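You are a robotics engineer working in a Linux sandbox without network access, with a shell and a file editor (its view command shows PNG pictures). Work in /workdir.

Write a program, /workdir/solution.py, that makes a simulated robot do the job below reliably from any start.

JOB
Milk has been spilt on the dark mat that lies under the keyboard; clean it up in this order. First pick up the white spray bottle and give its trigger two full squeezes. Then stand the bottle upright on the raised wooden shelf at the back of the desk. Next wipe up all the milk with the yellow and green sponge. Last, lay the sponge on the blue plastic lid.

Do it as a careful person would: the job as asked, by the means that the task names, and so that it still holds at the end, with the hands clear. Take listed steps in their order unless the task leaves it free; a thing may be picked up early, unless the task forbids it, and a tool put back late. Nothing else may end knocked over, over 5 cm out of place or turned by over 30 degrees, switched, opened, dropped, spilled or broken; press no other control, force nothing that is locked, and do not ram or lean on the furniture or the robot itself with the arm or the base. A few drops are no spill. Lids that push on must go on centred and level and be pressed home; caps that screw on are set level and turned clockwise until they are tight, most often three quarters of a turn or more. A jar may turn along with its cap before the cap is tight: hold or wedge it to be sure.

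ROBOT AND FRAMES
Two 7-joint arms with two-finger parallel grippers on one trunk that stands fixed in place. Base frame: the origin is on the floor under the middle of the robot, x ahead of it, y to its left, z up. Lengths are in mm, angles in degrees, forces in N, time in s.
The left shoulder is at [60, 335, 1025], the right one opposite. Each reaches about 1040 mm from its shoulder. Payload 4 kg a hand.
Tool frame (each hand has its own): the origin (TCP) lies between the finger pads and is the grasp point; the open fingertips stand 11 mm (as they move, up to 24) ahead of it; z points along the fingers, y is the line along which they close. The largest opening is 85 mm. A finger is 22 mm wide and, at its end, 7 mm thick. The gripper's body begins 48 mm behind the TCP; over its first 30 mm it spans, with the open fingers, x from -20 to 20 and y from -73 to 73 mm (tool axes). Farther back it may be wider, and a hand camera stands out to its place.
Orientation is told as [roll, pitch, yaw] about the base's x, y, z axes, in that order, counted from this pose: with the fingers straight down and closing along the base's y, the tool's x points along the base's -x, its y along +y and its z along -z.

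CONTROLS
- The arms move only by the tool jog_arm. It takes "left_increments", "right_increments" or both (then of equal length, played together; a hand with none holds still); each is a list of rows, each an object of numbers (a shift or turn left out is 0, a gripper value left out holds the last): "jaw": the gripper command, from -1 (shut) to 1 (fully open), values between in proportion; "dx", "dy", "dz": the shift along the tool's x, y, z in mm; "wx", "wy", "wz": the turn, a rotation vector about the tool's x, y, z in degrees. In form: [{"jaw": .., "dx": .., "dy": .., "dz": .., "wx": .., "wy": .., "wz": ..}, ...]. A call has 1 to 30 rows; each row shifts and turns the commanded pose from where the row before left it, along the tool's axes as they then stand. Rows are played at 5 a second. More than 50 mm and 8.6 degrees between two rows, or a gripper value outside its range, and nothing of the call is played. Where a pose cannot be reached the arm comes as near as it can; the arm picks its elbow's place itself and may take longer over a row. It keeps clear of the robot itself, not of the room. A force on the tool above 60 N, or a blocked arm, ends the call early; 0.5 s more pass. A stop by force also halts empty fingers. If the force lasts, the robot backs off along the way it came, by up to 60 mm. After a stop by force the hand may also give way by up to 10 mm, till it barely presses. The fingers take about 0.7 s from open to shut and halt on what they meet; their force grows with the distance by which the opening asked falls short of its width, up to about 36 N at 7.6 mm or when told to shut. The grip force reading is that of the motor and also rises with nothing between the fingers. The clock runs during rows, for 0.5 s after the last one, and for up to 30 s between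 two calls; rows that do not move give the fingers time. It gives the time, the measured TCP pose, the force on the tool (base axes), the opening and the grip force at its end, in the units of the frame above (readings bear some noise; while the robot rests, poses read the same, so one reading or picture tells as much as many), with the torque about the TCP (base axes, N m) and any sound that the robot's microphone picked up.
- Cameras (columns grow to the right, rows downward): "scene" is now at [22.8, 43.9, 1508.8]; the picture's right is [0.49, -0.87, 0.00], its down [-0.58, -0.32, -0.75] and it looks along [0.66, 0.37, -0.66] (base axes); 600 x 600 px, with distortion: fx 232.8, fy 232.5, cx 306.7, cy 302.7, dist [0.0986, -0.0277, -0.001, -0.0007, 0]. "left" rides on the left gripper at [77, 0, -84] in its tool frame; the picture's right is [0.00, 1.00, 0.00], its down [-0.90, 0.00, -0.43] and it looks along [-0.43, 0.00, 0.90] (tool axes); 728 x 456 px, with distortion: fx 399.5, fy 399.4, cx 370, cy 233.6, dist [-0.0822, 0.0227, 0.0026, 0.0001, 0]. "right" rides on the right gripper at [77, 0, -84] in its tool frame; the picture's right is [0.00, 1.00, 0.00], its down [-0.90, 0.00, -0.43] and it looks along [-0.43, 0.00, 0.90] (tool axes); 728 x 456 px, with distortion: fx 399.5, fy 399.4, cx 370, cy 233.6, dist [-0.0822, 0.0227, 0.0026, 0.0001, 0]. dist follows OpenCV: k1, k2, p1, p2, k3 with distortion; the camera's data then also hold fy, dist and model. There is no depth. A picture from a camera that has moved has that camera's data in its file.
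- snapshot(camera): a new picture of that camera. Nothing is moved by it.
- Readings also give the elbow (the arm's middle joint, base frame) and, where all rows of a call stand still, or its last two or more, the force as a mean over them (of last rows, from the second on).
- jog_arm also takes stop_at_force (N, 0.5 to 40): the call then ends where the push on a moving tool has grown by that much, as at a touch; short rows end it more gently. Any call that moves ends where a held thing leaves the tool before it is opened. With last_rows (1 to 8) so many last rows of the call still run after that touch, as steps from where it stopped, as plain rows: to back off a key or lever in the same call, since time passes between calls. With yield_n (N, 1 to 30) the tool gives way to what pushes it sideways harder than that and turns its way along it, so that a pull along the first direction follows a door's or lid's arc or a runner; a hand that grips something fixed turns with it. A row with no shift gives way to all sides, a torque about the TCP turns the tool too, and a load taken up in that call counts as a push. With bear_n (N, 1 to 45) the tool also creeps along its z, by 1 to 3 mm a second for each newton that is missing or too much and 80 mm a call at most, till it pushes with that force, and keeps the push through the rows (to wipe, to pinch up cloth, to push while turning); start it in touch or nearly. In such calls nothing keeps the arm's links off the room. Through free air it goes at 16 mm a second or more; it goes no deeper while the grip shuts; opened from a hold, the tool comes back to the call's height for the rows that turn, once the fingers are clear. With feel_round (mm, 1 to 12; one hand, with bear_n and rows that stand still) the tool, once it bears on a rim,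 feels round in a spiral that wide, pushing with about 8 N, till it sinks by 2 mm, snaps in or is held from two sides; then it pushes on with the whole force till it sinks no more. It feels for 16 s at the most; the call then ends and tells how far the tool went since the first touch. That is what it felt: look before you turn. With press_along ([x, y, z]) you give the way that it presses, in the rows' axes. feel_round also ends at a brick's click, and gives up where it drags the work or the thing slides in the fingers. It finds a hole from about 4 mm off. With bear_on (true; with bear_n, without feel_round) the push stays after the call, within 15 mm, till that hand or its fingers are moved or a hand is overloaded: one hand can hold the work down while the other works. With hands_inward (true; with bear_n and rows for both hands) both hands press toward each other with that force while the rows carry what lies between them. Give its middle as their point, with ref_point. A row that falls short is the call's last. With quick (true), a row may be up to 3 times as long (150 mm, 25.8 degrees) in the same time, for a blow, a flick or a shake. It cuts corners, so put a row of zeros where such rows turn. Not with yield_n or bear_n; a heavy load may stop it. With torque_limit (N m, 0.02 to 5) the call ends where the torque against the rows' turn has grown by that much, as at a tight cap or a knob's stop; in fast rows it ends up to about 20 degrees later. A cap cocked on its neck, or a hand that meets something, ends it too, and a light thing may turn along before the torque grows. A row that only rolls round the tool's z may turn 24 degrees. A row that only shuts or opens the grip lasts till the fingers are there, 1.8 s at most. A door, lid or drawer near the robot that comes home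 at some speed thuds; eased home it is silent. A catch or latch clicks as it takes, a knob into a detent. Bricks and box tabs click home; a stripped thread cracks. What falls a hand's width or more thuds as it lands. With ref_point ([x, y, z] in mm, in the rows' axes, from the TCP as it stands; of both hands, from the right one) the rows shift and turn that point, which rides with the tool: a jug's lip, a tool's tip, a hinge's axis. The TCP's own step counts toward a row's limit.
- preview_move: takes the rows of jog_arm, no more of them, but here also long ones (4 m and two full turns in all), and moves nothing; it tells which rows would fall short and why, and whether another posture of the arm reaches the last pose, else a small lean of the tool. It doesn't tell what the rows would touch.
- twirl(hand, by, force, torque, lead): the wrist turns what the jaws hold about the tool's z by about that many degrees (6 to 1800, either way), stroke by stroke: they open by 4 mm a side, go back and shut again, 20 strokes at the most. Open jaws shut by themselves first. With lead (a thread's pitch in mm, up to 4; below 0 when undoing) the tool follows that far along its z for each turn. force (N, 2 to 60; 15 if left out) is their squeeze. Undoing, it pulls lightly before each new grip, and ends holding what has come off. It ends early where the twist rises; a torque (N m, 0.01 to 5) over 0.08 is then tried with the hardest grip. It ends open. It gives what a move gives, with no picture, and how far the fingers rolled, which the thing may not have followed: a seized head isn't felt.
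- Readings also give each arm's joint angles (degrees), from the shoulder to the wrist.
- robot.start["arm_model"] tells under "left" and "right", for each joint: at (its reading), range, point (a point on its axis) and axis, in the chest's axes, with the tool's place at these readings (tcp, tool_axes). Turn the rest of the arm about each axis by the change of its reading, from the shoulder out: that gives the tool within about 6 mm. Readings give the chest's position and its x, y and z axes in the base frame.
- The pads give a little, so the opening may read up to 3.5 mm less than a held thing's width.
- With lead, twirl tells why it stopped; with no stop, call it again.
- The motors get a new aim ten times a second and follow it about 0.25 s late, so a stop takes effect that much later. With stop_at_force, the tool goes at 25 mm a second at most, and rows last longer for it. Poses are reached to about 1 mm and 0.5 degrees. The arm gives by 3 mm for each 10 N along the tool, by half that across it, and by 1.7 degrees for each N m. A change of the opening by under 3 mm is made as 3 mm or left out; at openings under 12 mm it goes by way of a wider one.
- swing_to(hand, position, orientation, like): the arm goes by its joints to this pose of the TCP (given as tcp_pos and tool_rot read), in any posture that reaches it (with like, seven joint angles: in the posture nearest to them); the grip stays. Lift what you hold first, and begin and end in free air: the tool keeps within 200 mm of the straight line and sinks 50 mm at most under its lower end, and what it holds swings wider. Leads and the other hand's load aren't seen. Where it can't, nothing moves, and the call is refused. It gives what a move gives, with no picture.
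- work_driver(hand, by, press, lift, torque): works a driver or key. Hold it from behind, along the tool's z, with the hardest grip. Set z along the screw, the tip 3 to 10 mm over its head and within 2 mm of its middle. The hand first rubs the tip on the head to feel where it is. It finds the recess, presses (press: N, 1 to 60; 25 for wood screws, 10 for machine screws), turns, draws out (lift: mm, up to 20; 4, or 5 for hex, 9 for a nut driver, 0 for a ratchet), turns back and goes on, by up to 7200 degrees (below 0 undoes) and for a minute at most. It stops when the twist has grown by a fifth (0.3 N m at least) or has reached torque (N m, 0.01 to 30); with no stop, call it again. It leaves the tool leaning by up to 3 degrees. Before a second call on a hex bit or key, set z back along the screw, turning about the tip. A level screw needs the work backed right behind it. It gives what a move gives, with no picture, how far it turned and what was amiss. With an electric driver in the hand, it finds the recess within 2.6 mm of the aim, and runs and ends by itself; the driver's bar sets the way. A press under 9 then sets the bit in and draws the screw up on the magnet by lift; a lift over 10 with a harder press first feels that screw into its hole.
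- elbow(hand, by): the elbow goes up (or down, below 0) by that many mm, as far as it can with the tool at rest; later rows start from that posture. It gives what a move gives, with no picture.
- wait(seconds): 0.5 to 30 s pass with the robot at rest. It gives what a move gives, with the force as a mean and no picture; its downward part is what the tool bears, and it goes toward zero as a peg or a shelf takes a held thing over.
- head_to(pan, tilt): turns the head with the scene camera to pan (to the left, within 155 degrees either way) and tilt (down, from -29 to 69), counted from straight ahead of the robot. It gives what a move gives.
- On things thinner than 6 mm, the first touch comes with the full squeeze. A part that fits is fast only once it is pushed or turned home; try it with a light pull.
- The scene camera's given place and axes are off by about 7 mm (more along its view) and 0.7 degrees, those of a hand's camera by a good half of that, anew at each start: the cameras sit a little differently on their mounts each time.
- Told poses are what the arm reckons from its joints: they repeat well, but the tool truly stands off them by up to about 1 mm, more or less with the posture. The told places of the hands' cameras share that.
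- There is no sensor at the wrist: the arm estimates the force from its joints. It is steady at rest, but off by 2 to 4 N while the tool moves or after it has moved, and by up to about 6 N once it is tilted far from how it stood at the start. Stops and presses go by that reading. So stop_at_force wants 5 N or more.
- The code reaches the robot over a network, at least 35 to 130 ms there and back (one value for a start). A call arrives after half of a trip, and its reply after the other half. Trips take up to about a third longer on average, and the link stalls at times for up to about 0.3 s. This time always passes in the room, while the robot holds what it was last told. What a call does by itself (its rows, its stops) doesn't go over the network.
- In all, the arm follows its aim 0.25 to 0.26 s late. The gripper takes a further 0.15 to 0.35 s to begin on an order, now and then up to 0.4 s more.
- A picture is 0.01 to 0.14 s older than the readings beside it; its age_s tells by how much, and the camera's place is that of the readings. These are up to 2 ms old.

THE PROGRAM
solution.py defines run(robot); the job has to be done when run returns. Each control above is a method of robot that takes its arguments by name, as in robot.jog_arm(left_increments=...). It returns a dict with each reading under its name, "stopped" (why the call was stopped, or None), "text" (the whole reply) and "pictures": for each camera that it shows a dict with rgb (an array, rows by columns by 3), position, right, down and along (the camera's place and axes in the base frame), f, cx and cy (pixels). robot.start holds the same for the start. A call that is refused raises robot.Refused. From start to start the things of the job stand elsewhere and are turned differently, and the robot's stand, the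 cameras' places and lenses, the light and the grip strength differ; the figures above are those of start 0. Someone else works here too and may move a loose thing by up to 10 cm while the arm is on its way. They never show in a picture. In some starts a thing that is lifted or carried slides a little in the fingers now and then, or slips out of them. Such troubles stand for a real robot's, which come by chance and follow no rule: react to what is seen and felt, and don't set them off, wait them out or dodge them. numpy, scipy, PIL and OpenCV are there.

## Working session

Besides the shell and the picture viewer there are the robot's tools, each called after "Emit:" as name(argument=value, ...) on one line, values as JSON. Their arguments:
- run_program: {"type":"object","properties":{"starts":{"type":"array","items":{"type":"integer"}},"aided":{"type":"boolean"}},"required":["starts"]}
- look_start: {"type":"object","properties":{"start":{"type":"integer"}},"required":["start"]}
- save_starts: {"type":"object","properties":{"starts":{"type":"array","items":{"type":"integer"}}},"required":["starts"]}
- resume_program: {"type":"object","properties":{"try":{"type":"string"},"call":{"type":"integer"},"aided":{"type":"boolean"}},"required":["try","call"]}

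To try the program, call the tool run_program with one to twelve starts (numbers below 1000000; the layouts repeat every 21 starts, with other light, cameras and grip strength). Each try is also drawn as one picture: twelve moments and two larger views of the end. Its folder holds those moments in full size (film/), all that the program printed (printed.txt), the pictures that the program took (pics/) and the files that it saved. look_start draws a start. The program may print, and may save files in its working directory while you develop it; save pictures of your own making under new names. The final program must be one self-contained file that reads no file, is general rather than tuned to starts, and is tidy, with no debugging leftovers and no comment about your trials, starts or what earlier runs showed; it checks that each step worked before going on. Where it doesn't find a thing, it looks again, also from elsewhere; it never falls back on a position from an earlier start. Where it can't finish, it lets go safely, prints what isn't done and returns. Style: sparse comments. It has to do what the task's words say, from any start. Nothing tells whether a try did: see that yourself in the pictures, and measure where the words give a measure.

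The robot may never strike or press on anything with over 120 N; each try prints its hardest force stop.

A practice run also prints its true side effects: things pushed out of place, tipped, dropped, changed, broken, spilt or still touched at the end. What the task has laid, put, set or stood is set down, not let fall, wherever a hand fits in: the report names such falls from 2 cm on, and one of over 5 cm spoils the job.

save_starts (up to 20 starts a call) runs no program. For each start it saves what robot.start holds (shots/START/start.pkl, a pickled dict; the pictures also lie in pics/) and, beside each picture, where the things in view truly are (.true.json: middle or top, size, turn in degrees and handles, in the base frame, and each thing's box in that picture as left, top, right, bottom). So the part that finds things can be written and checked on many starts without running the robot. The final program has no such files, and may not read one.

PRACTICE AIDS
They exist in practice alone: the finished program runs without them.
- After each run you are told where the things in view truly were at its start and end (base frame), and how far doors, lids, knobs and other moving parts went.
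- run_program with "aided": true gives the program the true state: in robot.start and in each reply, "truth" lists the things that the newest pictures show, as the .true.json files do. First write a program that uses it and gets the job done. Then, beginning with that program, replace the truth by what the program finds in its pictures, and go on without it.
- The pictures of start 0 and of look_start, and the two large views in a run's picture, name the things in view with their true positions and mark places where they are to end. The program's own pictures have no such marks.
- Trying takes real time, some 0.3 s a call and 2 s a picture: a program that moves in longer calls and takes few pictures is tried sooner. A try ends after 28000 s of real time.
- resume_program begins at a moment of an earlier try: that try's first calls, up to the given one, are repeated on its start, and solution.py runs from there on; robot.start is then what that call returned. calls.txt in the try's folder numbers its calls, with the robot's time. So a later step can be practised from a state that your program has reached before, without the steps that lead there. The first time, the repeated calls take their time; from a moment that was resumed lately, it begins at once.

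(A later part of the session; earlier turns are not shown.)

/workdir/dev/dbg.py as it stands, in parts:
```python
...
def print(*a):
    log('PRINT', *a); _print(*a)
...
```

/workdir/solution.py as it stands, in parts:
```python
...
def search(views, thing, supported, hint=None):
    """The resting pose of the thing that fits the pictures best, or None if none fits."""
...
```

```bash
cd /workdir; python3 - <<'EOF'
import glob
from PIL import Image, ImageDraw
W=Image.new('RGB',(4*364,3*228))
for j,r in enumerate(['041_start7007','046_start7020','047_start7031']):
    ps=sorted(glob.glob(f'runs/{r}/pics/*.png'))
    for k,i in enumerate((-16,-15,-13,-12)):
        im=Image.open(ps[i]).convert('RGB').resize((364,228)); ImageDraw.Draw(im).text((3,3),r+' '+ps[i].split('/')[-1],fill=(255,255,0))
        W.paste(im,(k*364,j*228))
W.save('pics/m.png')
EOF
python3 -m pyflakes solution.py 2>&1 | head; python3 - <<'EOF'
import re,collections
s=open('/workdir/solution.py').read()
names=re.findall(r'def (\w+)',s)+re.findall(r'^([A-Z_]+) =',s,re.M)
print('unused:',[n for n in names if len(re.findall(r'\b'+n+r'\b',s))<2])
print([l for l in s.splitlines() if re.search(r'open\(|truth|pickle|imwrite|\.save|start ?\d|trial|debug|TODO',l)])
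print(len(s.splitlines()))
EOF
cat src/a_geometry.py | head -120
```

```text
python3.13: No module named pyflakes
unused: ['run']
['                trial = move(pose, sign * size)', '                value = score(trial)', '                    pose, best = trial, value', '        trials = error + cuboid(steps, steps, steps)', '        strip, beside = (view.sample(shade, apply(tool, np.array(points) - trials[:, None]))', '        error = trials[sharpness.argmax()]']
1517
"""Squeeze the spray bottle twice, shelve it, wipe up the milk and lay the sponge on the lid.

Poses are 4 x 4 matrices in the base frame, in mm. The desk's frame has x toward the
desk's back and y to its left; the bottle's frame has x from its nozzle to its tail.
"""
import contextlib
import itertools
from collections import namedtuple

import cv2
import numpy as np
from scipy.ndimage import map_coordinates
from scipy.spatial.transform import Rotation

DESK_Z, LID_Z, SHELF_Z = 705, 725, 915


class Trouble(Exception):
    """A step cannot go on as it was planned."""


class NoRoute(Trouble):
    """The arm cannot take its load there from the posture that it has."""


# ---------------------------------------------------------------- poses

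def shift(x=0.0, y=0.0, z=0.0):
    pose = np.eye(4)
    pose[:3, 3] = x, y, z
    return pose


def turn(axes, angles):
    pose = np.eye(4)
    pose[:3, :3] = Rotation.from_euler(axes, angles, degrees=True).as_matrix()
    return pose


FINGERS_DOWN = turn('y', 180)


def aim(heading, pitch):
    """Tool orientation with the fingers pitched below the heading and the camera on top."""
    return turn('z', heading) @ turn('y', pitch + 90) @ turn('z', 180)


def apply(pose, points):
    return np.asarray(points, float) @ pose[:3, :3].T + pose[:3, 3]


def bearing(start, end):
    return np.degrees(np.arctan2(end[1] - start[1], end[0] - start[0]))


def heading_of(pose):
    return bearing((0, 0), pose[:2, 0])


def wrap(angle):
    return (angle + 180) % 360 - 180


def rotation_vector(a, b):
    return Rotation.from_matrix(a[:3, :3].T @ b[:3, :3]).as_rotvec(degrees=True)


def gap(a, b):
    """Distance and angle between two poses."""
    return np.linalg.norm(a[:3, 3] - b[:3, 3]), np.linalg.norm(rotation_vector(a, b))


def raised(pose, height):
    return shift(z=height) @ pose


def backed(pose, distance):
    return pose @ shift(z=-distance)


def over(start, end):
    """A route that does its level part at the height of its higher end."""
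    rise = end[2, 3] - start[2, 3]
    return [end] if abs(rise) < 5 else [raised(start, rise) if rise > 0 else raised(end, -rise), end]


def subdivide(start, route, step, angle):
    poses = []
    for end in route:
        distance, swing = gap(start, end)
        count = max(1, int(np.ceil(max(distance / step, swing / angle))))
        parts = np.arange(1, count + 1)[:, None] / count
        leg = np.tile(np.eye(4), (count, 1, 1))
        leg[:, :3, :3] = start[:3, :3] @ Rotation.from_rotvec(
            parts * rotation_vector(start, end), degrees=True).as_matrix()
        leg[:, :3, 3] = start[:3, 3] + parts * (end[:3, 3] - start[:3, 3])
        poses.extend(leg)
        start = end
    return poses
```

View /workdir/pics/m.png

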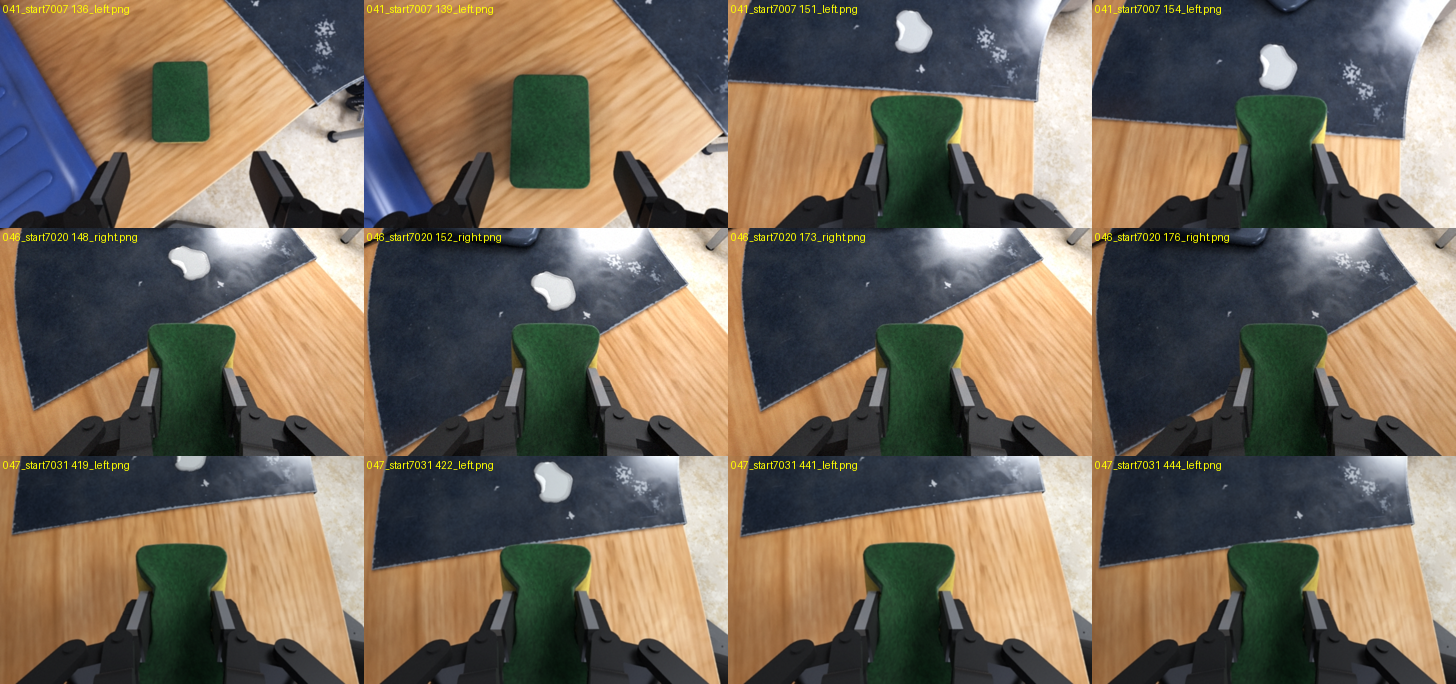

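```bash
cd /workdir; cat src/c_arm.py
```

```text
# ---------------------------------------------------------------- obstacles

def block(frame, low, high, pad=0.0):
    """A box between two corners in a frame, grown all round by pad."""
    low, high = np.array(low, float), np.array(high, float)
    return frame @ shift(*(low + high) / 2), (high - low) / 2, pad


def rod(start, end, radius):
    line = end - start
    frame = shift(*start) @ turn('yz', [np.degrees(np.arctan2(np.hypot(*line[:2]), line[2])),
                                        bearing(start, end)])
    return block(frame, (0, 0, 0), (0, 0, np.linalg.norm(line)), radius)


def furniture(desk):
    keyboard = desk @ shift(-76, -600) @ turn('z', -45)
    monitor = desk @ shift(260, -700) @ turn('z', -45)
    return [
        block(desk, (-1200, -1500, 0), (600, 600, DESK_Z)),
        block(desk, (275, -467, DESK_Z), (560, 255, SHELF_Z)),
        block(desk, (275, -470, SHELF_Z), (560, -440, 1010)),
        block(desk, (275, 228, SHELF_Z), (560, 258, 1010)),
        block(desk, (535, -467, SHELF_Z), (560, 255, 1010)),
        block(desk, (590, -1500, 0), (700, 1000, 2500)),
        block(desk, (250, -730, DESK_Z), (600, -470, 1030)),
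        rod(apply(desk, (23, 50, 821)), apply(desk, (-4, 450, 832)), 30),
        block(keyboard, (0, -480, DESK_Z), (220, 0, 740)),
        block(monitor, (-40, -640, DESK_Z), (200, 40, 1200)),
    ]


TRUNK = [
    block(shift(), (-100, -470, 0), (167, 470, 740)),
    rod(np.array([60, 335, 745.]), np.array([60, 335, 1025.]), 55),
    rod(np.array([60, -335, 745.]), np.array([60, -335, 1025.]), 55),
    rod(np.array([-40, 0, 745.]), np.array([-40, 0, 1500.]), 60),
    rod(np.array([0, 0, 1450.]), np.array([0, 0, 1550.]), 100),
]

# Balls as (x, y, z, radius): a hand in its tool frame, and the loads in their own frames.
HAND_BALLS = np.array([(0, 46, 0, 12), (0, -46, 0, 12), (0, 52, -58, 24), (0, -52, -58, 24),
                       (77, 0, -96, 32), (0, 0, -90, 44), (0, 0, -165, 66), (0, 0, -240, 52)], float)

LIMB_RADII = np.repeat([70, 62], 4)

Load = namedtuple('Load', 'balls kg')
NO_LOAD = Load(np.zeros((0, 4)), 0)
LOADS = {
    'bottle': Load(np.array([(24, 0, 48, 32), (-24, 0, 48, 32), (20, 0, 100, 33), (-20, 0, 100, 33),
                             (0, 0, 160, 28), (18, 0, 245, 30), (-35, 0, 240, 30)], float), 0.82),
    'sponge': Load(np.array([(x, y, 27, 12) for x in (-38, 0, 38) for y in (-22, 0, 22)], float), 0),
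}

# The most that the shoulder holds up without sagging, in N m.
SHOULDER_TORQUE = 33.4


def moved(pose, load):
    return Load(np.column_stack([apply(pose, load.balls[:, :3]), load.balls[:, 3]]), load.kg)


class Obstacles:
    def __init__(self, blocks):
        frames, halves, self.pads = map(np.array, zip(*blocks))
        self.axes = np.hstack(list(frames[:, :3, :3]))
        self.offsets = np.einsum('mj,mji->mi', frames[:, :3, 3], frames[:, :3, :3]).ravel()
        self.halves = halves.ravel()

    def clearance(self, centres, radii):
        beyond = np.maximum(np.abs(centres @ self.axes - self.offsets) - self.halves, 0) ** 2
        distances = np.sqrt(beyond[..., 0::3] + beyond[..., 1::3] + beyond[..., 2::3]) - self.pads
        return (distances.min(-1) - radii).min(-1)


# ---------------------------------------------------------------- arms

class Arm:
    """Kinematics of one arm, for many postures at once."""

    def __init__(self, model, chest):
        self.reference = np.array(model['at'], float)
        self.low, self.high = np.array(model['range'], float).T
        self.points = apply(chest, model['point'])
        axes = np.array(model['axis'], float) @ chest[:3, :3].T
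        self.axes = axes / np.linalg.norm(axes, axis=1)[:, None]
        self.skews = np.array([np.cross(np.eye(3), axis) for axis in self.axes])
        self.tool = shift(*model['tcp'])
        self.tool[:3, :3] = np.array(model['tool_axes']).T
        self.tool = chest @ self.tool
        tool, joints, axes = (part[0] for part in self.forward(np.zeros((1, 7))))
        self.shoulder, self.upright = joints[1], tool[:3, :3]
        self.upper, self.fore, self.hand = np.diff([*joints[[1, 3, 5], 2], tool[2, 3]])
        self.signs = np.round(axes[:, 1] + axes[:, 2])

    def forward(self, q):
        """Tool poses, and a point on each joint's axis with its direction."""
        angles = np.radians(q - self.reference)[..., None, None]
        turns = np.eye(3) + np.sin(angles) * self.skews + (1 - np.cos(angles)) * (self.skews @ self.skews)
        steps = np.tile(np.eye(4), (len(q), 7, 1, 1))
        steps[..., :3, :3] = turns
        steps[..., :3, 3] = self.points - np.einsum('njab,jb->nja', turns, self.points)
        for i in range(1, 7):
            steps[:, i] = steps[:, i - 1] @ steps[:, i]
        joints = np.einsum('njab,jb->nja', steps[..., :3, :3], self.points) + steps[..., :3, 3]
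        return steps[:, 6] @ self.tool, joints, np.einsum('njab,jb->nja', steps[..., :3, :3], self.axes)

    def stretch(self, pose):
        return np.linalg.norm(pose[:3, 3] - self.hand * pose[:3, 2] - self.shoulder)

    def reaches(self, route, spare=0):
        return all(255 + spare < self.stretch(pose) < self.upper + self.fore - 12 - spare for pose in route)

    def postures(self, pose):
        """Joint angles for a tool pose, with the elbow at places all round its upper arc."""
        if not self.reaches([pose]):
            return np.zeros((0, 7))
        wrist = pose[:3, 3] - self.hand * pose[:3, 2] - self.shoulder
        length = np.linalg.norm(wrist)
        line = wrist / length
        side = np.cross(line, (0, 0, 1))
        side /= np.linalg.norm(side)
        along = (self.upper ** 2 - self.fore ** 2 + length ** 2) / (2 * length)
        swivel, lean, bend = cuboid(np.radians(np.arange(-90, 91, 15)), (1, -1), (1, -1)).T
        elbow = along * line + np.sqrt(self.upper ** 2 - along ** 2) * (
            np.outer(np.cos(swivel), np.cross(side, line)) + np.outer(np.sin(swivel), side))

        def polar(direction, sign):
            return np.column_stack([np.arctan2(sign * direction[:, 1], sign * direction[:, 0]),
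                                    sign * np.arccos(np.clip(direction[:, 2], -1, 1))])

        first = polar(elbow / self.upper, lean)
        frame = Rotation.from_euler('ZY', first)
        second = polar(frame.inv().apply(wrist - elbow) / self.fore, 1)
        frame = frame * Rotation.from_euler('ZY', second)
        rest = frame.inv().as_matrix() @ pose[:3, :3] @ self.upright.T
        roll = np.arctan2(bend * rest[:, 2, 1], -bend * rest[:, 2, 0])
        q = np.degrees(np.column_stack([first, second, polar(rest[:, :, 2], bend), roll])) * self.signs
        return q[self.room(q) > 3]

    def room(self, q):
        return np.minimum(q - self.low, self.high - q).min(1)

    def strength(self, q, load):
        """The torque that the shoulder has to spare under the weight of arm and load."""
        tool, joints, axes = self.forward(q)
        levers = np.stack([joints[:, 3], joints[:, 5], tool[:, :3, 3]], 1) - joints[:, 1:2]
        moment = 9.81e-3 * np.array([1.98, 1.9, 1.03 + load.kg]) @ levers
        return SHOULDER_TORQUE - np.abs(np.cross(moment, axes[:, 1])[:, 2])

    @staticmethod
    def limbs(joints):
        """The middles of four balls along the upper arm and four along the forearm."""
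        shoulder, elbow, wrist = joints[:, 1:2], joints[:, 3:4], joints[:, 5:6]
        return np.hstack([shoulder + np.array([0.45, 0.65, 0.85, 1])[:, None] * (elbow - shoulder),
                          elbow + np.array([0.25, 0.5, 0.75, 1])[:, None] * (wrist - elbow)])

    def clearance(self, q, obstacles, load=NO_LOAD):
        tool, joints, _ = self.forward(q)
        balls = np.vstack([HAND_BALLS, load.balls])
        hand = np.einsum('nab,kb->nka', tool[:, :3, :3], balls[:, :3]) + tool[:, None, :3, 3]
        limbs, radii = self.limbs(joints), np.r_[LIMB_RADII, balls[:, 3]]
        own = np.linalg.norm(hand[:, :, None] - limbs[:, None, :4], axis=-1).min(2) - balls[:, 3] - 65
        return np.minimum(obstacles.clearance(np.hstack([limbs, hand]), radii), own.min(1))

    def margins(self, q, obstacles, load):
        """What is left to the joints' ends, to the obstacles, of strength and to a straight wrist."""
        return np.column_stack([self.room(q), self.clearance(q, obstacles, load),
                                self.strength(q, load), np.abs(q[:, 5])])

    def track(self, q, pose):
        """Take each posture to a pose nearby, as the controller would, and tell which get there."""
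        for _ in range(3):
            tool, joints, axes = self.forward(q)
            error = np.hstack([(pose[:3, 3] - tool[:, :3, 3]) / 300,
                               np.cross(tool[:, :3, :3], pose[:3, :3], axis=-2).sum(2) / 2])
            jacobian = np.concatenate([np.cross(axes, tool[:, None, :3, 3] - joints) / 300, axes], 2)
            gram = jacobian.transpose(0, 2, 1) @ jacobian + 1e-3 * np.eye(6)
            q = q + np.degrees(jacobian @ np.linalg.solve(gram, error[..., None]))[..., 0]
        return q, np.abs(error).max(1) < 0.015

    def follow(self, q, start, route, obstacles, load=NO_LOAD, given=False):
        """Play straight moves from each posture.

        Returns the end postures and their merit, which is -inf where the route fails.
        A given posture may be a tight one already, but must not get any tighter.
        """
        q = np.array(q, float).reshape(-1, 7)
        floors = np.tile([2.0, 0.0, 0.0], (len(q), 1))
        if given:
            floors = np.minimum(floors, self.margins(q, obstacles, load)[:, :3] - (1, 2, 0.4))
        slack = np.tile([30.0, 15.0, 2.5, 20.0], (len(q), 1))
        alive = np.arange(len(q) if self.reaches(route) else 0)
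        for pose in subdivide(start, route, 45, 10):
            if not len(alive):
                break
            q[alive], arrived = self.track(q[alive], pose)
            slack[alive] = np.minimum(slack[alive], self.margins(q[alive], obstacles, load))
            alive = alive[(slack[alive, :3] > floors[alive]).all(1) & arrived]
        merit = np.full(len(q), -np.inf)
        merit[alive] = slack[alive] @ (1, 1.5, 4, 0.5) - 10
        return q, merit

    def blocks(self, q):
        tool, joints, _ = (part[0] for part in self.forward(np.array([q])))
        return ([rod(joints[1], joints[3], 65), rod(joints[3], joints[5], 58)]
                + [block(tool, ball[:3], ball[:3], ball[3]) for ball in HAND_BALLS])


class Hand:
    """One arm with its gripper and camera."""

    def __init__(self, robot, name, readings):
        self.robot, self.name, self.readings = robot, name, readings
        chest = shift(*readings['chest position'])
        self.arm = Arm(readings['arm_model'][name], chest)
        view = View(readings['pictures'][name])
        self.camera_error = mounting_error(view, self.pose)
        strips = cuboid([10], (-48.3, -47, 47, 48.3), range(-21, 8, 2))
        self.gains = white_balance(view, apply(self.pose, strips - self.camera_error))
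        self.furniture = None
        self.clicks = 0

    @property
    def pose(self):
        return (shift(*self.readings[self.name + '_tcp_pos'])
                @ turn('xyz', self.readings[self.name + '_tool_rot']) @ FINGERS_DOWN)

    @property
    def joints(self):
        return np.array(self.readings[self.name + '_joint angles'], float)

    @property
    def width(self):
        return self.readings[self.name + '_grip_width']

    @property
    def grip(self):
        return self.readings[self.name + '_grip_force']

    def view(self, picture=None):
        if picture is None:
            self.readings.update(self.robot.wait(seconds=0.5))
            picture = self.robot.snapshot(camera=self.name)['pictures'][self.name]
        view = View(picture, self.gains, self.pose[:3, :3] @ self.camera_error)
        for side in (1, -1):
            pad = side * (self.width / 2 + np.array([0.5, 12]))
            view.hide(apply(self.pose, cuboid((-11, 12), pad, (-30, 24 - 0.13 * self.width))))
            view.hide(apply(self.pose, cuboid((-15, 20), (pad[1] - side * 8, side * 75), (-55, -15))))
        return view

    def play(self, poses, openings=None, **options):
        """One row to each pose; returns why the call was stopped, if it was."""
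        rows, last = [], self.pose
        for index, pose in enumerate(poses):
            step = np.r_[(np.linalg.inv(last) @ pose)[:3, 3], rotation_vector(last, pose)]
            rows.append(dict(zip(('dx', 'dy', 'dz', 'wx', 'wy', 'wz'), step.tolist())))
            if openings is not None:
                rows[-1]['jaw'] = float(np.clip(openings[index] / 42.5 - 1, -1, 1))
            last = pose
        reply = self.robot.jog_arm(**{self.name + '_increments': rows}, **options)
        self.readings.update(reply)
        self.clicks += 'click' in reply['text']
        return reply['stopped']

    def jaw(self, opening):
        self.play([self.pose] * 6, [opening] * 6)

    def safe_rows(self, poses):
        """How many of these poses to play at once: few near furniture, as the elbow may stray."""
        if self.furniture is None:
            return len(poses)
        q = [self.joints[None]]
        for pose in poses:
            q.append(self.arm.track(q[-1], pose)[0])
        joints = self.arm.forward(np.vstack(q))[1]
        room = self.furniture.clearance(self.arm.limbs(joints), LIMB_RADII)
        if room.min() < min(-12, room[0] - 3):
            raise Trouble(f'the {self.name} arm would come too near the furniture')
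        stray = np.linalg.norm(np.diff(joints[:, 3], axis=0), axis=1).cumsum() / 5
        return max(3, np.cumprod(room[1:] - stray > -20).sum())

    def glide(self, route, step=40, angle=7, tolerance=9):
        ahead = subdivide(self.pose, route, step, angle)
        while ahead:
            count = self.safe_rows(ahead[:30])
            poses, ahead = ahead[:count], ahead[count:]
            stopped = self.play(poses)
            distance, swing = gap(self.pose, poses[-1])
            if stopped or distance > tolerance or swing > tolerance / 2:
                raise Trouble(f'the {self.name} arm did not get there: {stopped or "it fell short"}')

    def feel(self, pose, force, step=3):
        """Move toward a pose until something pushes back; returns whether it did."""
        return bool(self.play(subdivide(self.pose, [pose], step, 3)[:30], stop_at_force=force))

    def rehearse(self, route, obstacles, load=NO_LOAD):
        return self.arm.follow(self.joints, self.pose, route, obstacles, load, given=True)

    def can_swing(self, goal, obstacles):
        count = 3 + int(np.abs(goal - self.joints).max() / 4)
        clear = self.arm.clearance(np.linspace(self.joints, goal, count), obstacles)
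        return clear.min() > min(20, clear[0] - 2, clear[-1] - 2)

    def swing(self, goal):
        """Go straight in joint space, in pieces short enough to keep to that line."""
        start = self.joints
        count = int(np.ceil(np.abs(goal - start).max() / 45))
        for q in np.linspace(start, goal, count + 1)[1:]:
            pose = self.arm.forward(q[None])[0][0]
            angles = Rotation.from_matrix((pose @ FINGERS_DOWN)[:3, :3]).as_euler('xyz', degrees=True)
            try:
                reply = self.robot.swing_to(hand=self.name, position=pose[:3, 3].tolist(),
                                            orientation=angles.tolist(), like=q.tolist())
            except self.robot.Refused:
                return False
            self.readings.update(reply)
            if reply['stopped']:
                raise Trouble(f'the {self.name} arm was stopped: {reply["stopped"]}')
        return True
```

```bash
cd /workdir; md5sum solution.py dev/final9.py runs/059_*/solution.py runs/060_*/solution.py | awk '{print $1}' | sort | uniq -c; cat dev/fault.py | head -50; python3 - <<'EOF'
import glob
# jog calls between the helper's last approach picture and the picture after it withdraws: 1 in + 5 per stroke + 2 out
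for r in sorted(glob.glob('/workdir/runs/059_*')+glob.glob('/workdir/runs/060_*')):
    k=[l.split()[3] for l in open(r+'/calls.txt')]
    s=''.join('j' if c=='jog_arm' else '|' if c=='snapshot' else 'w' if c=='wait' else 's' for c in k)
    print(r.split('start')[-1],[len(x)-1 for x in s.split('|') if set(x[:-1])=={'j'} and len(x)>=12][:3],end='; ')
EOF
```

```text
     26 ff0b8bbc5e886eb2b0f1c03174d53283
_F={}
def _before(name,fn):
    f=getattr(Job,name)
    def g(s,*a,**k):
        fn(s,*a); return f(s,*a,**k)
    setattr(Job,name,g)
def _fault(s,kind):
    f=_FAULTS.get(tuple(round(float(x)) for x in s.robot.start['left_tcp_pos']),{})
    _F[kind]=_F.get(kind,0)+1
    if kind in f and not _F.get(kind+'done'):
        return f[kind]
def _mv(kind,name):
    def fn(s,*a):
        v=_fault(s,kind)
        if v:
            _F[kind+'done']=1; d=s.desk[:3,:3]@[v[0],v[1],0]; s.where[name]=shift(*d)@s.where[name]@turn('z',v[2]); log('PRINT fault',kind,v)
    return fn
_before('spray',_mv('mvb','bottle')); _before('shelve',_mv('mvn','bottle')); _before('wipe',_mv('mvs','sponge')); _before('lay_sponge',_mv('mvl','lid'))
def _drop(s):
    g=s.holding[1]; s.holder.jaw(g.wide if g.shut else 45); s.holder.jaw(g.shut)
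def _cdrop(s,route,*a):
    # 'drop': (nth carry call, share of the last leg)
    v=_fault(s,'drop')
    log('carry no',_F['drop'])
    if v and _F['drop']==v[0]:
        _F['dropdone']=1
        if len(route)>1: s.holder.glide(route[:-1],20,5)
        P=subdivide(s.holder.pose,route[-1:],10,3); s.holder.glide([P[int(v[1]*(len(P)-1))]],20,5); log('PRINT fault drop',s.holding[0].name,s.holder.pose[:3,3]); _drop(s)
_before('carry',_cdrop)
def _sdrop(s,*a):
    if _fault(s,'sq') and s.squeezes==1: _F['sqdone']=1; log('PRINT fault sq'); _drop(s)
_before('squeeze',_sdrop)
9008 [13, 11, 17]; 9009 [13, 11, 17]; 9010 [13, 11, 13]; 9011 [13, 11, 17]; 9012 [13, 11, 13]; 9013 [13, 11, 17]; 9014 [13, 11, 13]; 9015 [13, 11, 13]; 9016 [13, 11, 13]; 9017 [13, 11, 17]; 9018 [13, 11, 17]; 9022 [13, 11, 13]; 9019 [13, 11, 17]; 9020 [13, 11, 13]; 9021 [13, 11, 13]; 9023 [11, 13, 11]; 9024 [13, 11, 17]; 9025 [13, 11, 13]; 9026 [13, 11, 17]; 9027 [13, 11, 17]; 9028 [13, 11, 17]; 9036 [13, 11, 13]; 9043 [13, 11, 13]; 9064 [13, 11, 17]; 
```

Emit:
run_program(starts=[120345,230871,341202,452779,563114,674658,785021,896437,907583,118926,229350,330714], aided=false)

```text
start 120345: the program ran to its end; ended at 290 s after 152 calls; force stops 0; side effects: none; picture: runs/061_start120345/film.png
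truly, at the start (base frame, mm): spray bottle middle [610.0, 171.0, 840.0], turned 53.0 degrees; spray bottle trigger middle [588.0, 142.0, 930.0], turned to -0.0 degrees (shut 0.0, open 20.0); sponge middle [729.0, 239.0, 721.0]; box lid middle [509.0, 410.0, 717.0], turned 45.0 degrees
truly, at the end (base frame, mm): sponge middle [537.0, 333.0, 742.0]; box lid middle [509.0, 410.0, 717.0], turned 45.0 degrees
truly, parts that move: spray bottle trigger turns from 0 (shut) to 20 (open) degrees: -0 at the start, -0 to 20 on the way, -0 at the end; space key slides from 0 (shut) to 4 (open) mm: -0 at the start, -0 to -0 on the way, -0 at the end; alt key slides from 0 (shut) to 4 (open) mm: -0 at the start, -0 to -0 on the way, -0 at the end; second alt key slides from 0 (shut) to 4 (open) mm: -0 at the start, -0 to -0 on the way, -0 at the end; letter n key slides from 0 (shut) to 4 (open) mm: -0 at the start, -0 to -0 on the way, -0 at the end; letter b key slides from 0 (shut) to 4 (open) mm: -0 at the start, -0 to -0 on the way, -0 at the end; function key slides from 0 (shut) to 4 (open) mm: -0 at the start, -0 to -0 on the way, -0 at the end; letter m key slides from 0 (shut) to 4 (open) mm: -0 at the start, -0 to -0 on the way, -0 at the end

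start 230871: the program ran to its end; ended at 285 s after 146 calls; force stops 0; side effects: none; picture: runs/061_start230871/film.png
truly, at the start (base frame, mm): spray bottle middle [751.0, 344.0, 840.0], turned -27.0 degrees; spray bottle trigger middle [719.0, 361.0, 930.0], turned to -0.0 degrees (shut 0.0, open 20.0); desk shelf top [884.0, 686.0, 915.0], turned -45.0 degrees; sponge middle [588.0, 178.0, 721.0]; box lid middle [509.0, 481.0, 717.0], turned 45.0 degrees
truly, at the end (base frame, mm): spray bottle middle [832.0, 654.0, 1050.0], turned 108.0 degrees; spray bottle trigger middle [844.0, 619.0, 1140.0], turned to -0.0 degrees (shut 0.0, open 20.0); sponge middle [530.0, 456.0, 741.0]; box lid middle [509.0, 481.0, 717.0], turned 45.0 degrees
truly, parts that move: spray bottle trigger turns from 0 (shut) to 20 (open) degrees: -0 at the start, -0 to 20 on the way, -0 at the end; loudspeaker volume knob turns from 0 (shut) to 270 (open) degrees: 0 at the start, 0 to 0 on the way, 0 at the end; control key slides from 0 (shut) to 4 (open) mm: -0 at the start, -0 to -0 on the way, -0 at the end; function key slides from 0 (shut) to 4 (open) mm: -0 at the start, -0 to -0 on the way, -0 at the end; shift key slides from 0 (shut) to 4 (open) mm: -0 at the start, -0 to -0 on the way, -0 at the end; alt key slides from 0 (shut) to 4 (open) mm: -0 at the start, -0 to -0 on the way, -0 at the end; caps lock key slides from 0 (shut) to 4 (open) mm: -0 at the start, -0 to -0 on the way, -0 at the end; space key slides from 0 (shut) to 4 (open) mm: -0 at the start, -0 to -0 on the way, -0 at the end

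start 341202: the program ran to its end; ended at 287 s after 150 calls; force stops 0; side effects: none; picture: runs/061_start341202/film.png
truly, at the start (base frame, mm): spray bottle middle [610.0, 171.0, 840.0], turned 53.0 degrees; spray bottle trigger middle [588.0, 142.0, 930.0], turned to -0.0 degrees (shut 0.0, open 20.0); desk shelf top [884.0, 615.0, 915.0], turned -45.0 degrees; sponge middle [729.0, 238.0, 721.0]; box lid middle [509.0, 410.0, 717.0], turned 45.0 degrees
truly, at the end (base frame, mm): spray bottle middle [858.0, 609.0, 1050.0], turned -154.0 degrees; sponge middle [536.0, 388.0, 741.0]; box lid middle [509.0, 410.0, 717.0], turned 45.0 degrees
truly, parts that move: spray bottle trigger turns from 0 (shut) to 20 (open) degrees: -0 at the start, -0 to 20 on the way, -0 at the end; space key slides from 0 (shut) to 4 (open) mm: -0 at the start, -0 to -0 on the way, -0 at the end; second alt key slides from 0 (shut) to 4 (open) mm: -0 at the start, -0 to -0 on the way, -0 at the end; alt key slides from 0 (shut) to 4 (open) mm: -0 at the start, -0 to -0 on the way, -0 at the end; letter n key slides from 0 (shut) to 4 (open) mm: -0 at the start, -0 to -0 on the way, -0 at the end; letter b key slides from 0 (shut) to 4 (open) mm: -0 at the start, -0 to -0 on the way, -0 at the end; menu key slides from 0 (shut) to 4 (open) mm: -0 at the start, -0 to -0 on the way, -0 at the end; letter m key slides from 0 (shut) to 4 (open) mm: -0 at the start, -0 to -0 on the way, -0 at the end

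start 452779: the program ran to its end; ended at 266 s after 140 calls; force stops 0; side effects: none; picture: runs/061_start452779/film.png
truly, at the start (base frame, mm): spray bottle middle [530.0, 227.0, 840.0], turned 156.0 degrees; spray bottle trigger middle [563.0, 212.0, 930.0], turned to -0.0 degrees (shut 0.0, open 20.0); desk shelf top [848.0, 722.0, 915.0], turned -45.0 degrees; sponge middle [752.0, 331.0, 721.0]; box lid middle [474.0, 516.0, 717.0], turned 45.0 degrees
truly, at the end (base frame, mm): spray bottle middle [818.0, 718.0, 1050.0], turned -134.0 degrees; sponge middle [524.0, 469.0, 741.0]; box lid middle [474.0, 516.0, 717.0], turned 45.0 degrees
truly, parts that move: spray bottle trigger turns from 0 (shut) to 20 (open) degrees: -0 at the start, -0 to 20 on the way, -0 at the end; control key slides from 0 (shut) to 4 (open) mm: -0 at the start, -0 to -0 on the way, -0 at the end; function key slides from 0 (shut) to 4 (open) mm: -0 at the start, -0 to -0 on the way, -0 at the end; alt key slides from 0 (shut) to 4 (open) mm: -0 at the start, -0 to -0 on the way, -0 at the end; shift key slides from 0 (shut) to 4 (open) mm: -0 at the start, -0 to -0 on the way, -0 at the end; caps lock key slides from 0 (shut) to 4 (open) mm: -0 at the start, -0 to -0 on the way, -0 at the end; letter z key slides from 0 (shut) to 4 (open) mm: -0 at the start, -0 to -0 on the way, -0 at the end; letter a key slides from 0 (shut) to 4 (open) mm: -0 at the start, -0 to -0 on the way, -0 at the end

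start 563114: the program ran to its end; ended at 307 s after 151 calls; force stops 0; side effects: none; picture: runs/061_start563114/film.png
truly, at the start (base frame, mm): spray bottle middle [341.0, -770.0, 840.0], turned 165.0 degrees; spray bottle trigger middle [376.0, -779.0, 930.0], turned to -0.0 degrees (shut 0.0, open 20.0); desk shelf top [686.0, -884.0, 915.0], turned -135.0 degrees; sponge middle [145.0, -552.0, 721.0]; box lid middle [481.0, -509.0, 717.0], turned -45.0 degrees
truly, at the end (base frame, mm): spray bottle middle [686.0, -875.0, 1050.0], turned 129.0 degrees; spray bottle trigger middle [710.0, -903.0, 1140.0], turned to -0.0 degrees (shut 0.0, open 20.0); sponge middle [435.0, -560.0, 741.0]; box lid middle [481.0, -509.0, 717.0], turned -45.0 degrees
truly, parts that move: spray bottle trigger turns from 0 (shut) to 20 (open) degrees: -0 at the start, -0 to 20 on the way, -0 at the end; loudspeaker volume knob turns from 0 (shut) to 270 (open) degrees: 0 at the start, 0 to 0 on the way, 0 at the end; control key slides from 0 (shut) to 4 (open) mm: -0 at the start, -0 to -0 on the way, -0 at the end; function key slides from 0 (shut) to 4 (open) mm: -0 at the start, -0 to -0 on the way, -0 at the end; shift key slides from 0 (shut) to 4 (open) mm: -0 at the start, -0 to -0 on the way, -0 at the end; alt key slides from 0 (shut) to 4 (open) mm: -0 at the start, -0 to -0 on the way, -0 at the end; caps lock key slides from 0 (shut) to 4 (open) mm: -0 at the start, -0 to -0 on the way, -0 at the end; letter z key slides from 0 (shut) to 4 (open) mm: -0 at the start, -0 to -0 on the way, -0 at the end

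start 674658: the program ran to its end; ended at 297 s after 150 calls; force stops 0; side effects: none; picture: runs/061_start674658/film.png
truly, at the start (base frame, mm): spray bottle middle [516.0, 177.0, 840.0], turned -19.0 degrees; spray bottle trigger middle [481.0, 189.0, 930.0], turned to -0.0 degrees (shut 0.0, open 20.0); sponge middle [634.0, 296.0, 721.0]; box lid middle [474.0, 445.0, 717.0], turned 45.0 degrees
truly, at the end (base frame, mm): spray bottle middle [843.0, 655.0, 1050.0], turned -156.0 degrees; sponge middle [524.0, 396.0, 741.0]; box lid middle [474.0, 445.0, 717.0], turned 45.0 degrees
truly, parts that move: spray bottle trigger turns from 0 (shut) to 20 (open) degrees: -0 at the start, -0 to 20 on the way, -0 at the end; second alt key slides from 0 (shut) to 4 (open) mm: -0 at the start, -0 to -0 on the way, -0 at the end; space key slides from 0 (shut) to 4 (open) mm: -0 at the start, -0 to -0 on the way, -0 at the end; menu key slides from 0 (shut) to 4 (open) mm: -0 at the start, -0 to -0 on the way, -0 at the end; second control key slides from 0 (shut) to 4 (open) mm: -0 at the start, -0 to -0 on the way, -0 at the end; comma key slides from 0 (shut) to 4 (open) mm: -0 at the start, -0 to -0 on the way, -0 at the end; dot key slides from 0 (shut) to 4 (open) mm: -0 at the start, -0 to -0 on the way, -0 at the end; letter m key slides from 0 (shut) to 4 (open) mm: -0 at the start, -0 to -0 on the way, -0 at the end

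start 785021: the program ran to its end; ended at 269 s after 133 calls; force stops 0; side effects: none; picture: runs/061_start785021/film.png
truly, at the start (base frame, mm): spray bottle middle [341.0, -770.0, 840.0], turned 165.0 degrees; spray bottle trigger middle [376.0, -779.0, 930.0], turned to -0.0 degrees (shut 0.0, open 20.0); desk shelf top [686.0, -884.0, 915.0], turned -135.0 degrees; sponge middle [145.0, -552.0, 721.0]; box lid middle [481.0, -509.0, 717.0], turned -45.0 degrees
truly, at the end (base frame, mm): spray bottle middle [696.0, -878.0, 1050.0], turned 97.0 degrees; spray bottle trigger middle [701.0, -914.0, 1140.0], turned to -0.0 degrees (shut 0.0, open 20.0); desk shelf top [686.0, -884.0, 915.0], turned -135.0 degrees; sponge middle [430.0, -553.0, 741.0]; box lid middle [481.0, -509.0, 717.0], turned -45.0 degrees
truly, parts that move: spray bottle trigger turns from 0 (shut) to 20 (open) degrees: -0 at the start, -0 to 20 on the way, -0 at the end; loudspeaker volume knob turns from 0 (shut) to 270 (open) degrees: 0 at the start, 0 to 0 on the way, 0 at the end; control key slides from 0 (shut) to 4 (open) mm: -0 at the start, -0 to -0 on the way, -0 at the end; function key slides from 0 (shut) to 4 (open) mm: -0 at the start, -0 to -0 on the way, -0 at the end; shift key slides from 0 (shut) to 4 (open) mm: -0 at the start, -0 to -0 on the way, -0 at the end; alt key slides from 0 (shut) to 4 (open) mm: -0 at the start, -0 to -0 on the way, -0 at the end; caps lock key slides from 0 (shut) to 4 (open) mm: -0 at the start, -0 to -0 on the way, -0 at the end; letter z key slides from 0 (shut) to 4 (open) mm: -0 at the start, -0 to -0 on the way, -0 at the end

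start 896437: the program ran to its end; ended at 275 s after 133 calls; force stops 0; side effects: none; picture: runs/061_start896437/film.png
truly, at the start (base frame, mm): spray bottle middle [769.0, 514.0, 840.0], turned -166.0 degrees; desk shelf top [813.0, 828.0, 915.0], turned -45.0 degrees; sponge middle [706.0, 372.0, 721.0]; box lid middle [438.0, 622.0, 717.0], turned 45.0 degrees
truly, at the end (base frame, mm): spray bottle middle [786.0, 820.0, 1050.0], turned -176.0 degrees; spray bottle trigger middle [822.0, 823.0, 1140.0], turned to -0.0 degrees (shut 0.0, open 20.0); sponge middle [497.0, 591.0, 741.0]; box lid middle [438.0, 622.0, 717.0], turned 45.0 degrees
truly, parts that move: spray bottle trigger turns from 0 (shut) to 20 (open) degrees: -0 at the start, -0 to 20 on the way, -0 at the end; loudspeaker volume knob turns from 0 (shut) to 270 (open) degrees: 0 at the start, 0 to 0 on the way, 0 at the end; control key slides from 0 (shut) to 4 (open) mm: -0 at the start, -0 to -0 on the way, -0 at the end; shift key slides from 0 (shut) to 4 (open) mm: -0 at the start, -0 to -0 on the way, -0 at the end; function key slides from 0 (shut) to 4 (open) mm: -0 at the start, -0 to -0 on the way, -0 at the end; caps lock key slides from 0 (shut) to 4 (open) mm: -0 at the start, -0 to -0 on the way, -0 at the end; tab key slides from 0 (shut) to 4 (open) mm: -0 at the start, -0 to -0 on the way, -0 at the end; letter z key slides from 0 (shut) to 4 (open) mm: -0 at the start, -0 to -0 on the way, -0 at the end

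start 907583: the program ran to its end; ended at 289 s after 150 calls; force stops 0; side effects: none; picture: runs/061_start907583/film.png
truly, at the start (base frame, mm): spray bottle middle [358.0, -789.0, 840.0], turned 99.0 degrees; desk shelf top [686.0, -884.0, 915.0], turned -135.0 degrees; sponge middle [226.0, -561.0, 721.0]; box lid middle [481.0, -509.0, 717.0], turned -45.0 degrees
truly, at the end (base frame, mm): spray bottle middle [692.0, -872.0, 1050.0], turned 108.0 degrees; spray bottle trigger middle [703.0, -907.0, 1140.0], turned to -0.0 degrees (shut 0.0, open 20.0); desk shelf top [686.0, -884.0, 915.0], turned -135.0 degrees; sponge middle [405.0, -490.0, 741.0]; box lid middle [481.0, -509.0, 717.0], turned -45.0 degrees
truly, parts that move: spray bottle trigger turns from 0 (shut) to 20 (open) degrees: -0 at the start, -0 to 20 on the way, -0 at the end; loudspeaker volume knob turns from 0 (shut) to 270 (open) degrees: 0 at the start, 0 to 0 on the way, 0 at the end; control key slides from 0 (shut) to 4 (open) mm: -0 at the start, -0 to -0 on the way, -0 at the end; shift key slides from 0 (shut) to 4 (open) mm: -0 at the start, -0 to -0 on the way, -0 at the end; caps lock key slides from 0 (shut) to 4 (open) mm: -0 at the start, -0 to -0 on the way, -0 at the end; tab key slides from 0 (shut) to 4 (open) mm: -0 at the start, -0 to -0 on the way, -0 at the end; function key slides from 0 (shut) to 4 (open) mm: -0 at the start, -0 to -0 on the way, -0 at the end; letter z key slides from 0 (shut) to 4 (open) mm: -0 at the start, -0 to -0 on the way, -0 at the end
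Trouble while squeezing the trigger twice: the right arm did not get there: stopped in row 4 (right hand): the held thing left the tool; the commanded pose is now the measured one.

start 118926: the program ran to its end; ended at 281 s after 143 calls; force stops 0; side effects: none; picture: runs/061_start118926/film.png
truly, at the start (base frame, mm): spray bottle middle [839.0, 370.0, 840.0], turned 44.0 degrees; spray bottle trigger middle [812.0, 345.0, 930.0], turned to -0.0 degrees (shut 0.0, open 20.0); desk shelf top [884.0, 616.0, 915.0], turned -45.0 degrees; sponge middle [618.0, 115.0, 721.0]; box lid middle [509.0, 410.0, 717.0], turned 45.0 degrees
truly, at the end (base frame, mm): spray bottle middle [865.0, 622.0, 1050.0], turned 105.0 degrees; spray bottle trigger middle [875.0, 586.0, 1140.0], turned to -0.0 degrees (shut 0.0, open 20.0); desk shelf top [884.0, 616.0, 915.0], turned -45.0 degrees; sponge middle [552.0, 357.0, 741.0]; box lid middle [509.0, 410.0, 717.0], turned 45.0 degrees
truly, parts that move: spray bottle trigger turns from 0 (shut) to 20 (open) degrees: -0 at the start, -0 to 20 on the way, -0 at the end; loudspeaker volume knob turns from 0 (shut) to 270 (open) degrees: 0 at the start, 0 to 0 on the way, 0 at the end; control key slides from 0 (shut) to 4 (open) mm: -0 at the start, -0 to -0 on the way, -0 at the end; shift key slides from 0 (shut) to 4 (open) mm: -0 at the start, -0 to -0 on the way, -0 at the end; function key slides from 0 (shut) to 4 (open) mm: -0 at the start, -0 to -0 on the way, -0 at the end; caps lock key slides from 0 (shut) to 4 (open) mm: -0 at the start, -0 to -0 on the way, -0 at the end; tab key slides from 0 (shut) to 4 (open) mm: -0 at the start, -0 to -0 on the way, -0 at the end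; alt key slides from 0 (shut) to 4 (open) mm: -0 at the start, -0 to -0 on the way, -0 at the end

start 229350: the program ran to its end; ended at 277 s after 141 calls; force stops 0; side effects: none; picture: runs/061_start229350/film.png
truly, at the start (base frame, mm): spray bottle middle [710.0, 272.0, 840.0], turned -9.0 degrees; spray bottle trigger middle [674.0, 278.0, 930.0], turned to -0.0 degrees (shut 0.0, open 20.0); sponge middle [560.0, 163.0, 721.0]; box lid middle [509.0, 410.0, 717.0], turned 45.0 degrees
truly, at the end (base frame, mm): sponge middle [608.0, 409.0, 741.0]; box lid middle [509.0, 410.0, 717.0], turned 45.0 degrees
truly, parts that move: spray bottle trigger turns from 0 (shut) to 20 (open) degrees: -0 at the start, -0 to 20 on the way, -0 at the end; loudspeaker volume knob turns from 0 (shut) to 270 (open) degrees: 0 at the start, 0 to 0 on the way, 0 at the end; control key slides from 0 (shut) to 4 (open) mm: -0 at the start, -0 to -0 on the way, -0 at the end; shift key slides from 0 (shut) to 4 (open) mm: -0 at the start, -0 to -0 on the way, -0 at the end; function key slides from 0 (shut) to 4 (open) mm: -0 at the start, -0 to -0 on the way, -0 at the end; caps lock key slides from 0 (shut) to 4 (open) mm: -0 at the start, -0 to -0 on the way, -0 at the end; alt key slides from 0 (shut) to 4 (open) mm: -0 at the start, -0 to -0 on the way, -0 at the end; tab key slides from 0 (shut) to 4 (open) mm: -0 at the start, -0 to -0 on the way, -0 at the end

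start 330714: the program ran to its end; ended at 272 s after 136 calls; force stops 0; side effects: none; picture: runs/061_start330714/film.png
truly, at the start (base frame, mm): spray bottle middle [409.0, -844.0, 840.0], turned -163.0 degrees; spray bottle trigger middle [444.0, -833.0, 930.0], turned to -0.0 degrees (shut 0.0, open 20.0); desk shelf top [686.0, -884.0, 915.0], turned -135.0 degrees; sponge middle [187.0, -536.0, 721.0]; box lid middle [481.0, -509.0, 717.0], turned -45.0 degrees
truly, at the end (base frame, mm): spray bottle middle [698.0, -875.0, 1050.0], turned 92.0 degrees; spray bottle trigger middle [699.0, -912.0, 1140.0], turned to -0.0 degrees (shut 0.0, open 20.0); desk shelf top [686.0, -884.0, 915.0], turned -135.0 degrees; sponge middle [497.0, -629.0, 742.0]; box lid middle [481.0, -509.0, 717.0], turned -45.0 degrees
truly, parts that move: spray bottle trigger turns from 0 (shut) to 20 (open) degrees: -0 at the start, -0 to 20 on the way, -0 at the end; loudspeaker volume knob turns from 0 (shut) to 270 (open) degrees: 0 at the start, 0 to 0 on the way, 0 at the end; control key slides from 0 (shut) to 4 (open) mm: -0 at the start, -0 to -0 on the way, -0 at the end; shift key slides from 0 (shut) to 4 (open) mm: -0 at the start, -0 to -0 on the way, -0 at the end; caps lock key slides from 0 (shut) to 4 (open) mm: -0 at the start, -0 to -0 on the way, -0 at the end; tab key slides from 0 (shut) to 4 (open) mm: -0 at the start, -0 to -0 on the way, -0 at the end; function key slides from 0 (shut) to 4 (open) mm: -0 at the start, -0 to -0 on the way, -0 at the end; tick key slides from 0 (shut) to 4 (open) mm: -0 at the start, -0 to -0 on the way, -0 at the end
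```

```bash
cd /workdir; python3 dev/verify.py 061; cp pics/m.png pics/v061.png; python3 dev/diffall.py 061; cp pics/m.png pics/d061.png; python3 - <<'EOF'
from PIL import Image, ImageDraw
import glob
a=Image.open('pics/v061.png');b=Image.open('pics/d061.png')
W=Image.new('RGB',(a.width,a.height+b.height));W.paste(a,(0,0));W.paste(b,(0,a.height));W.save('pics/m.png')
W=Image.new('RGB',(3*480,2*480))
for j,s in enumerate((120345,229350)):
    r=f'runs/061_start{s}'
    fs=sorted(glob.glob(r+'/film/*')); print(fs)
    sc=sorted(glob.glob(r+'/pics/*scene.png'))
    for k,p in enumerate([fs[9],sc[-1],fs[11]]):
        im=Image.open(p).convert('RGB'); w,h=im.size
        im=im.crop((w//5,h//10,w*4//5,h*7//10)).resize((480,480)); ImageDraw.Draw(im).text((3,3),f'{s} '+p.split('/')[-1],fill=(255,0,0)); W.paste(im,(k*480,j*480))
W.save('pics/m2.png')
for r in sorted(glob.glob('/workdir/runs/061_*')):
    k=[l.split()[3] for l in open(r+'/calls.txt')]
    s=''.join('j' if c=='jog_arm' else '|' if c=='snapshot' else 'w' if c=='wait' else 's' for c in k)
    print(r.split('start')[-1],[len(x)-1 for x in s.split('|') if set(x[:-1])=={'j'} and len(x)>=12][:3],end='; ')
EOF
grep -H . runs/061_*/printed.txt
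```

```text
12
12
['runs/061_start120345/film/00_0s.png', 'runs/061_start120345/film/01_19s.png', 'runs/061_start120345/film/02_42s.png', 'runs/061_start120345/film/03_58s.png', 'runs/061_start120345/film/04_76s.png', 'runs/061_start120345/film/05_105s.png', 'runs/061_start120345/film/06_124s.png', 'runs/061_start120345/film/07_160s.png', 'runs/061_start120345/film/08_187s.png', 'runs/061_start120345/film/09_225s.png', 'runs/061_start120345/film/10_268s.png', 'runs/061_start120345/film/11_290s.png']
['runs/061_start229350/film/00_0s.png', 'runs/061_start229350/film/01_20s.png', 'runs/061_start229350/film/02_39s.png', 'runs/061_start229350/film/03_59s.png', 'runs/061_start229350/film/04_80s.png', 'runs/061_start229350/film/05_99s.png', 'runs/061_start229350/film/06_118s.png', 'runs/061_start229350/film/07_147s.png', 'runs/061_start229350/film/08_173s.png', 'runs/061_start229350/film/09_216s.png', 'runs/061_start229350/film/10_251s.png', 'runs/061_start229350/film/11_277s.png']
118926 [13, 11, 13]; 120345 [13, 11, 17]; 229350 [13, 11, 17]; 230871 [13, 11, 13]; 330714 [13, 11, 13]; 341202 [13, 11, 17]; 452779 [13, 11, 17]; 563114 [13, 11, 17]; 674658 [13, 11, 17]; 785021 [13, 11, 13]; 896437 [13, 11, 17]; 907583 [13, 11, 13]; runs/061_start907583/printed.txt:Trouble while squeezing the trigger twice: the right arm did not get there: stopped in row 4 (right hand): the held thing left the tool; the commanded pose is now the measured one.
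```

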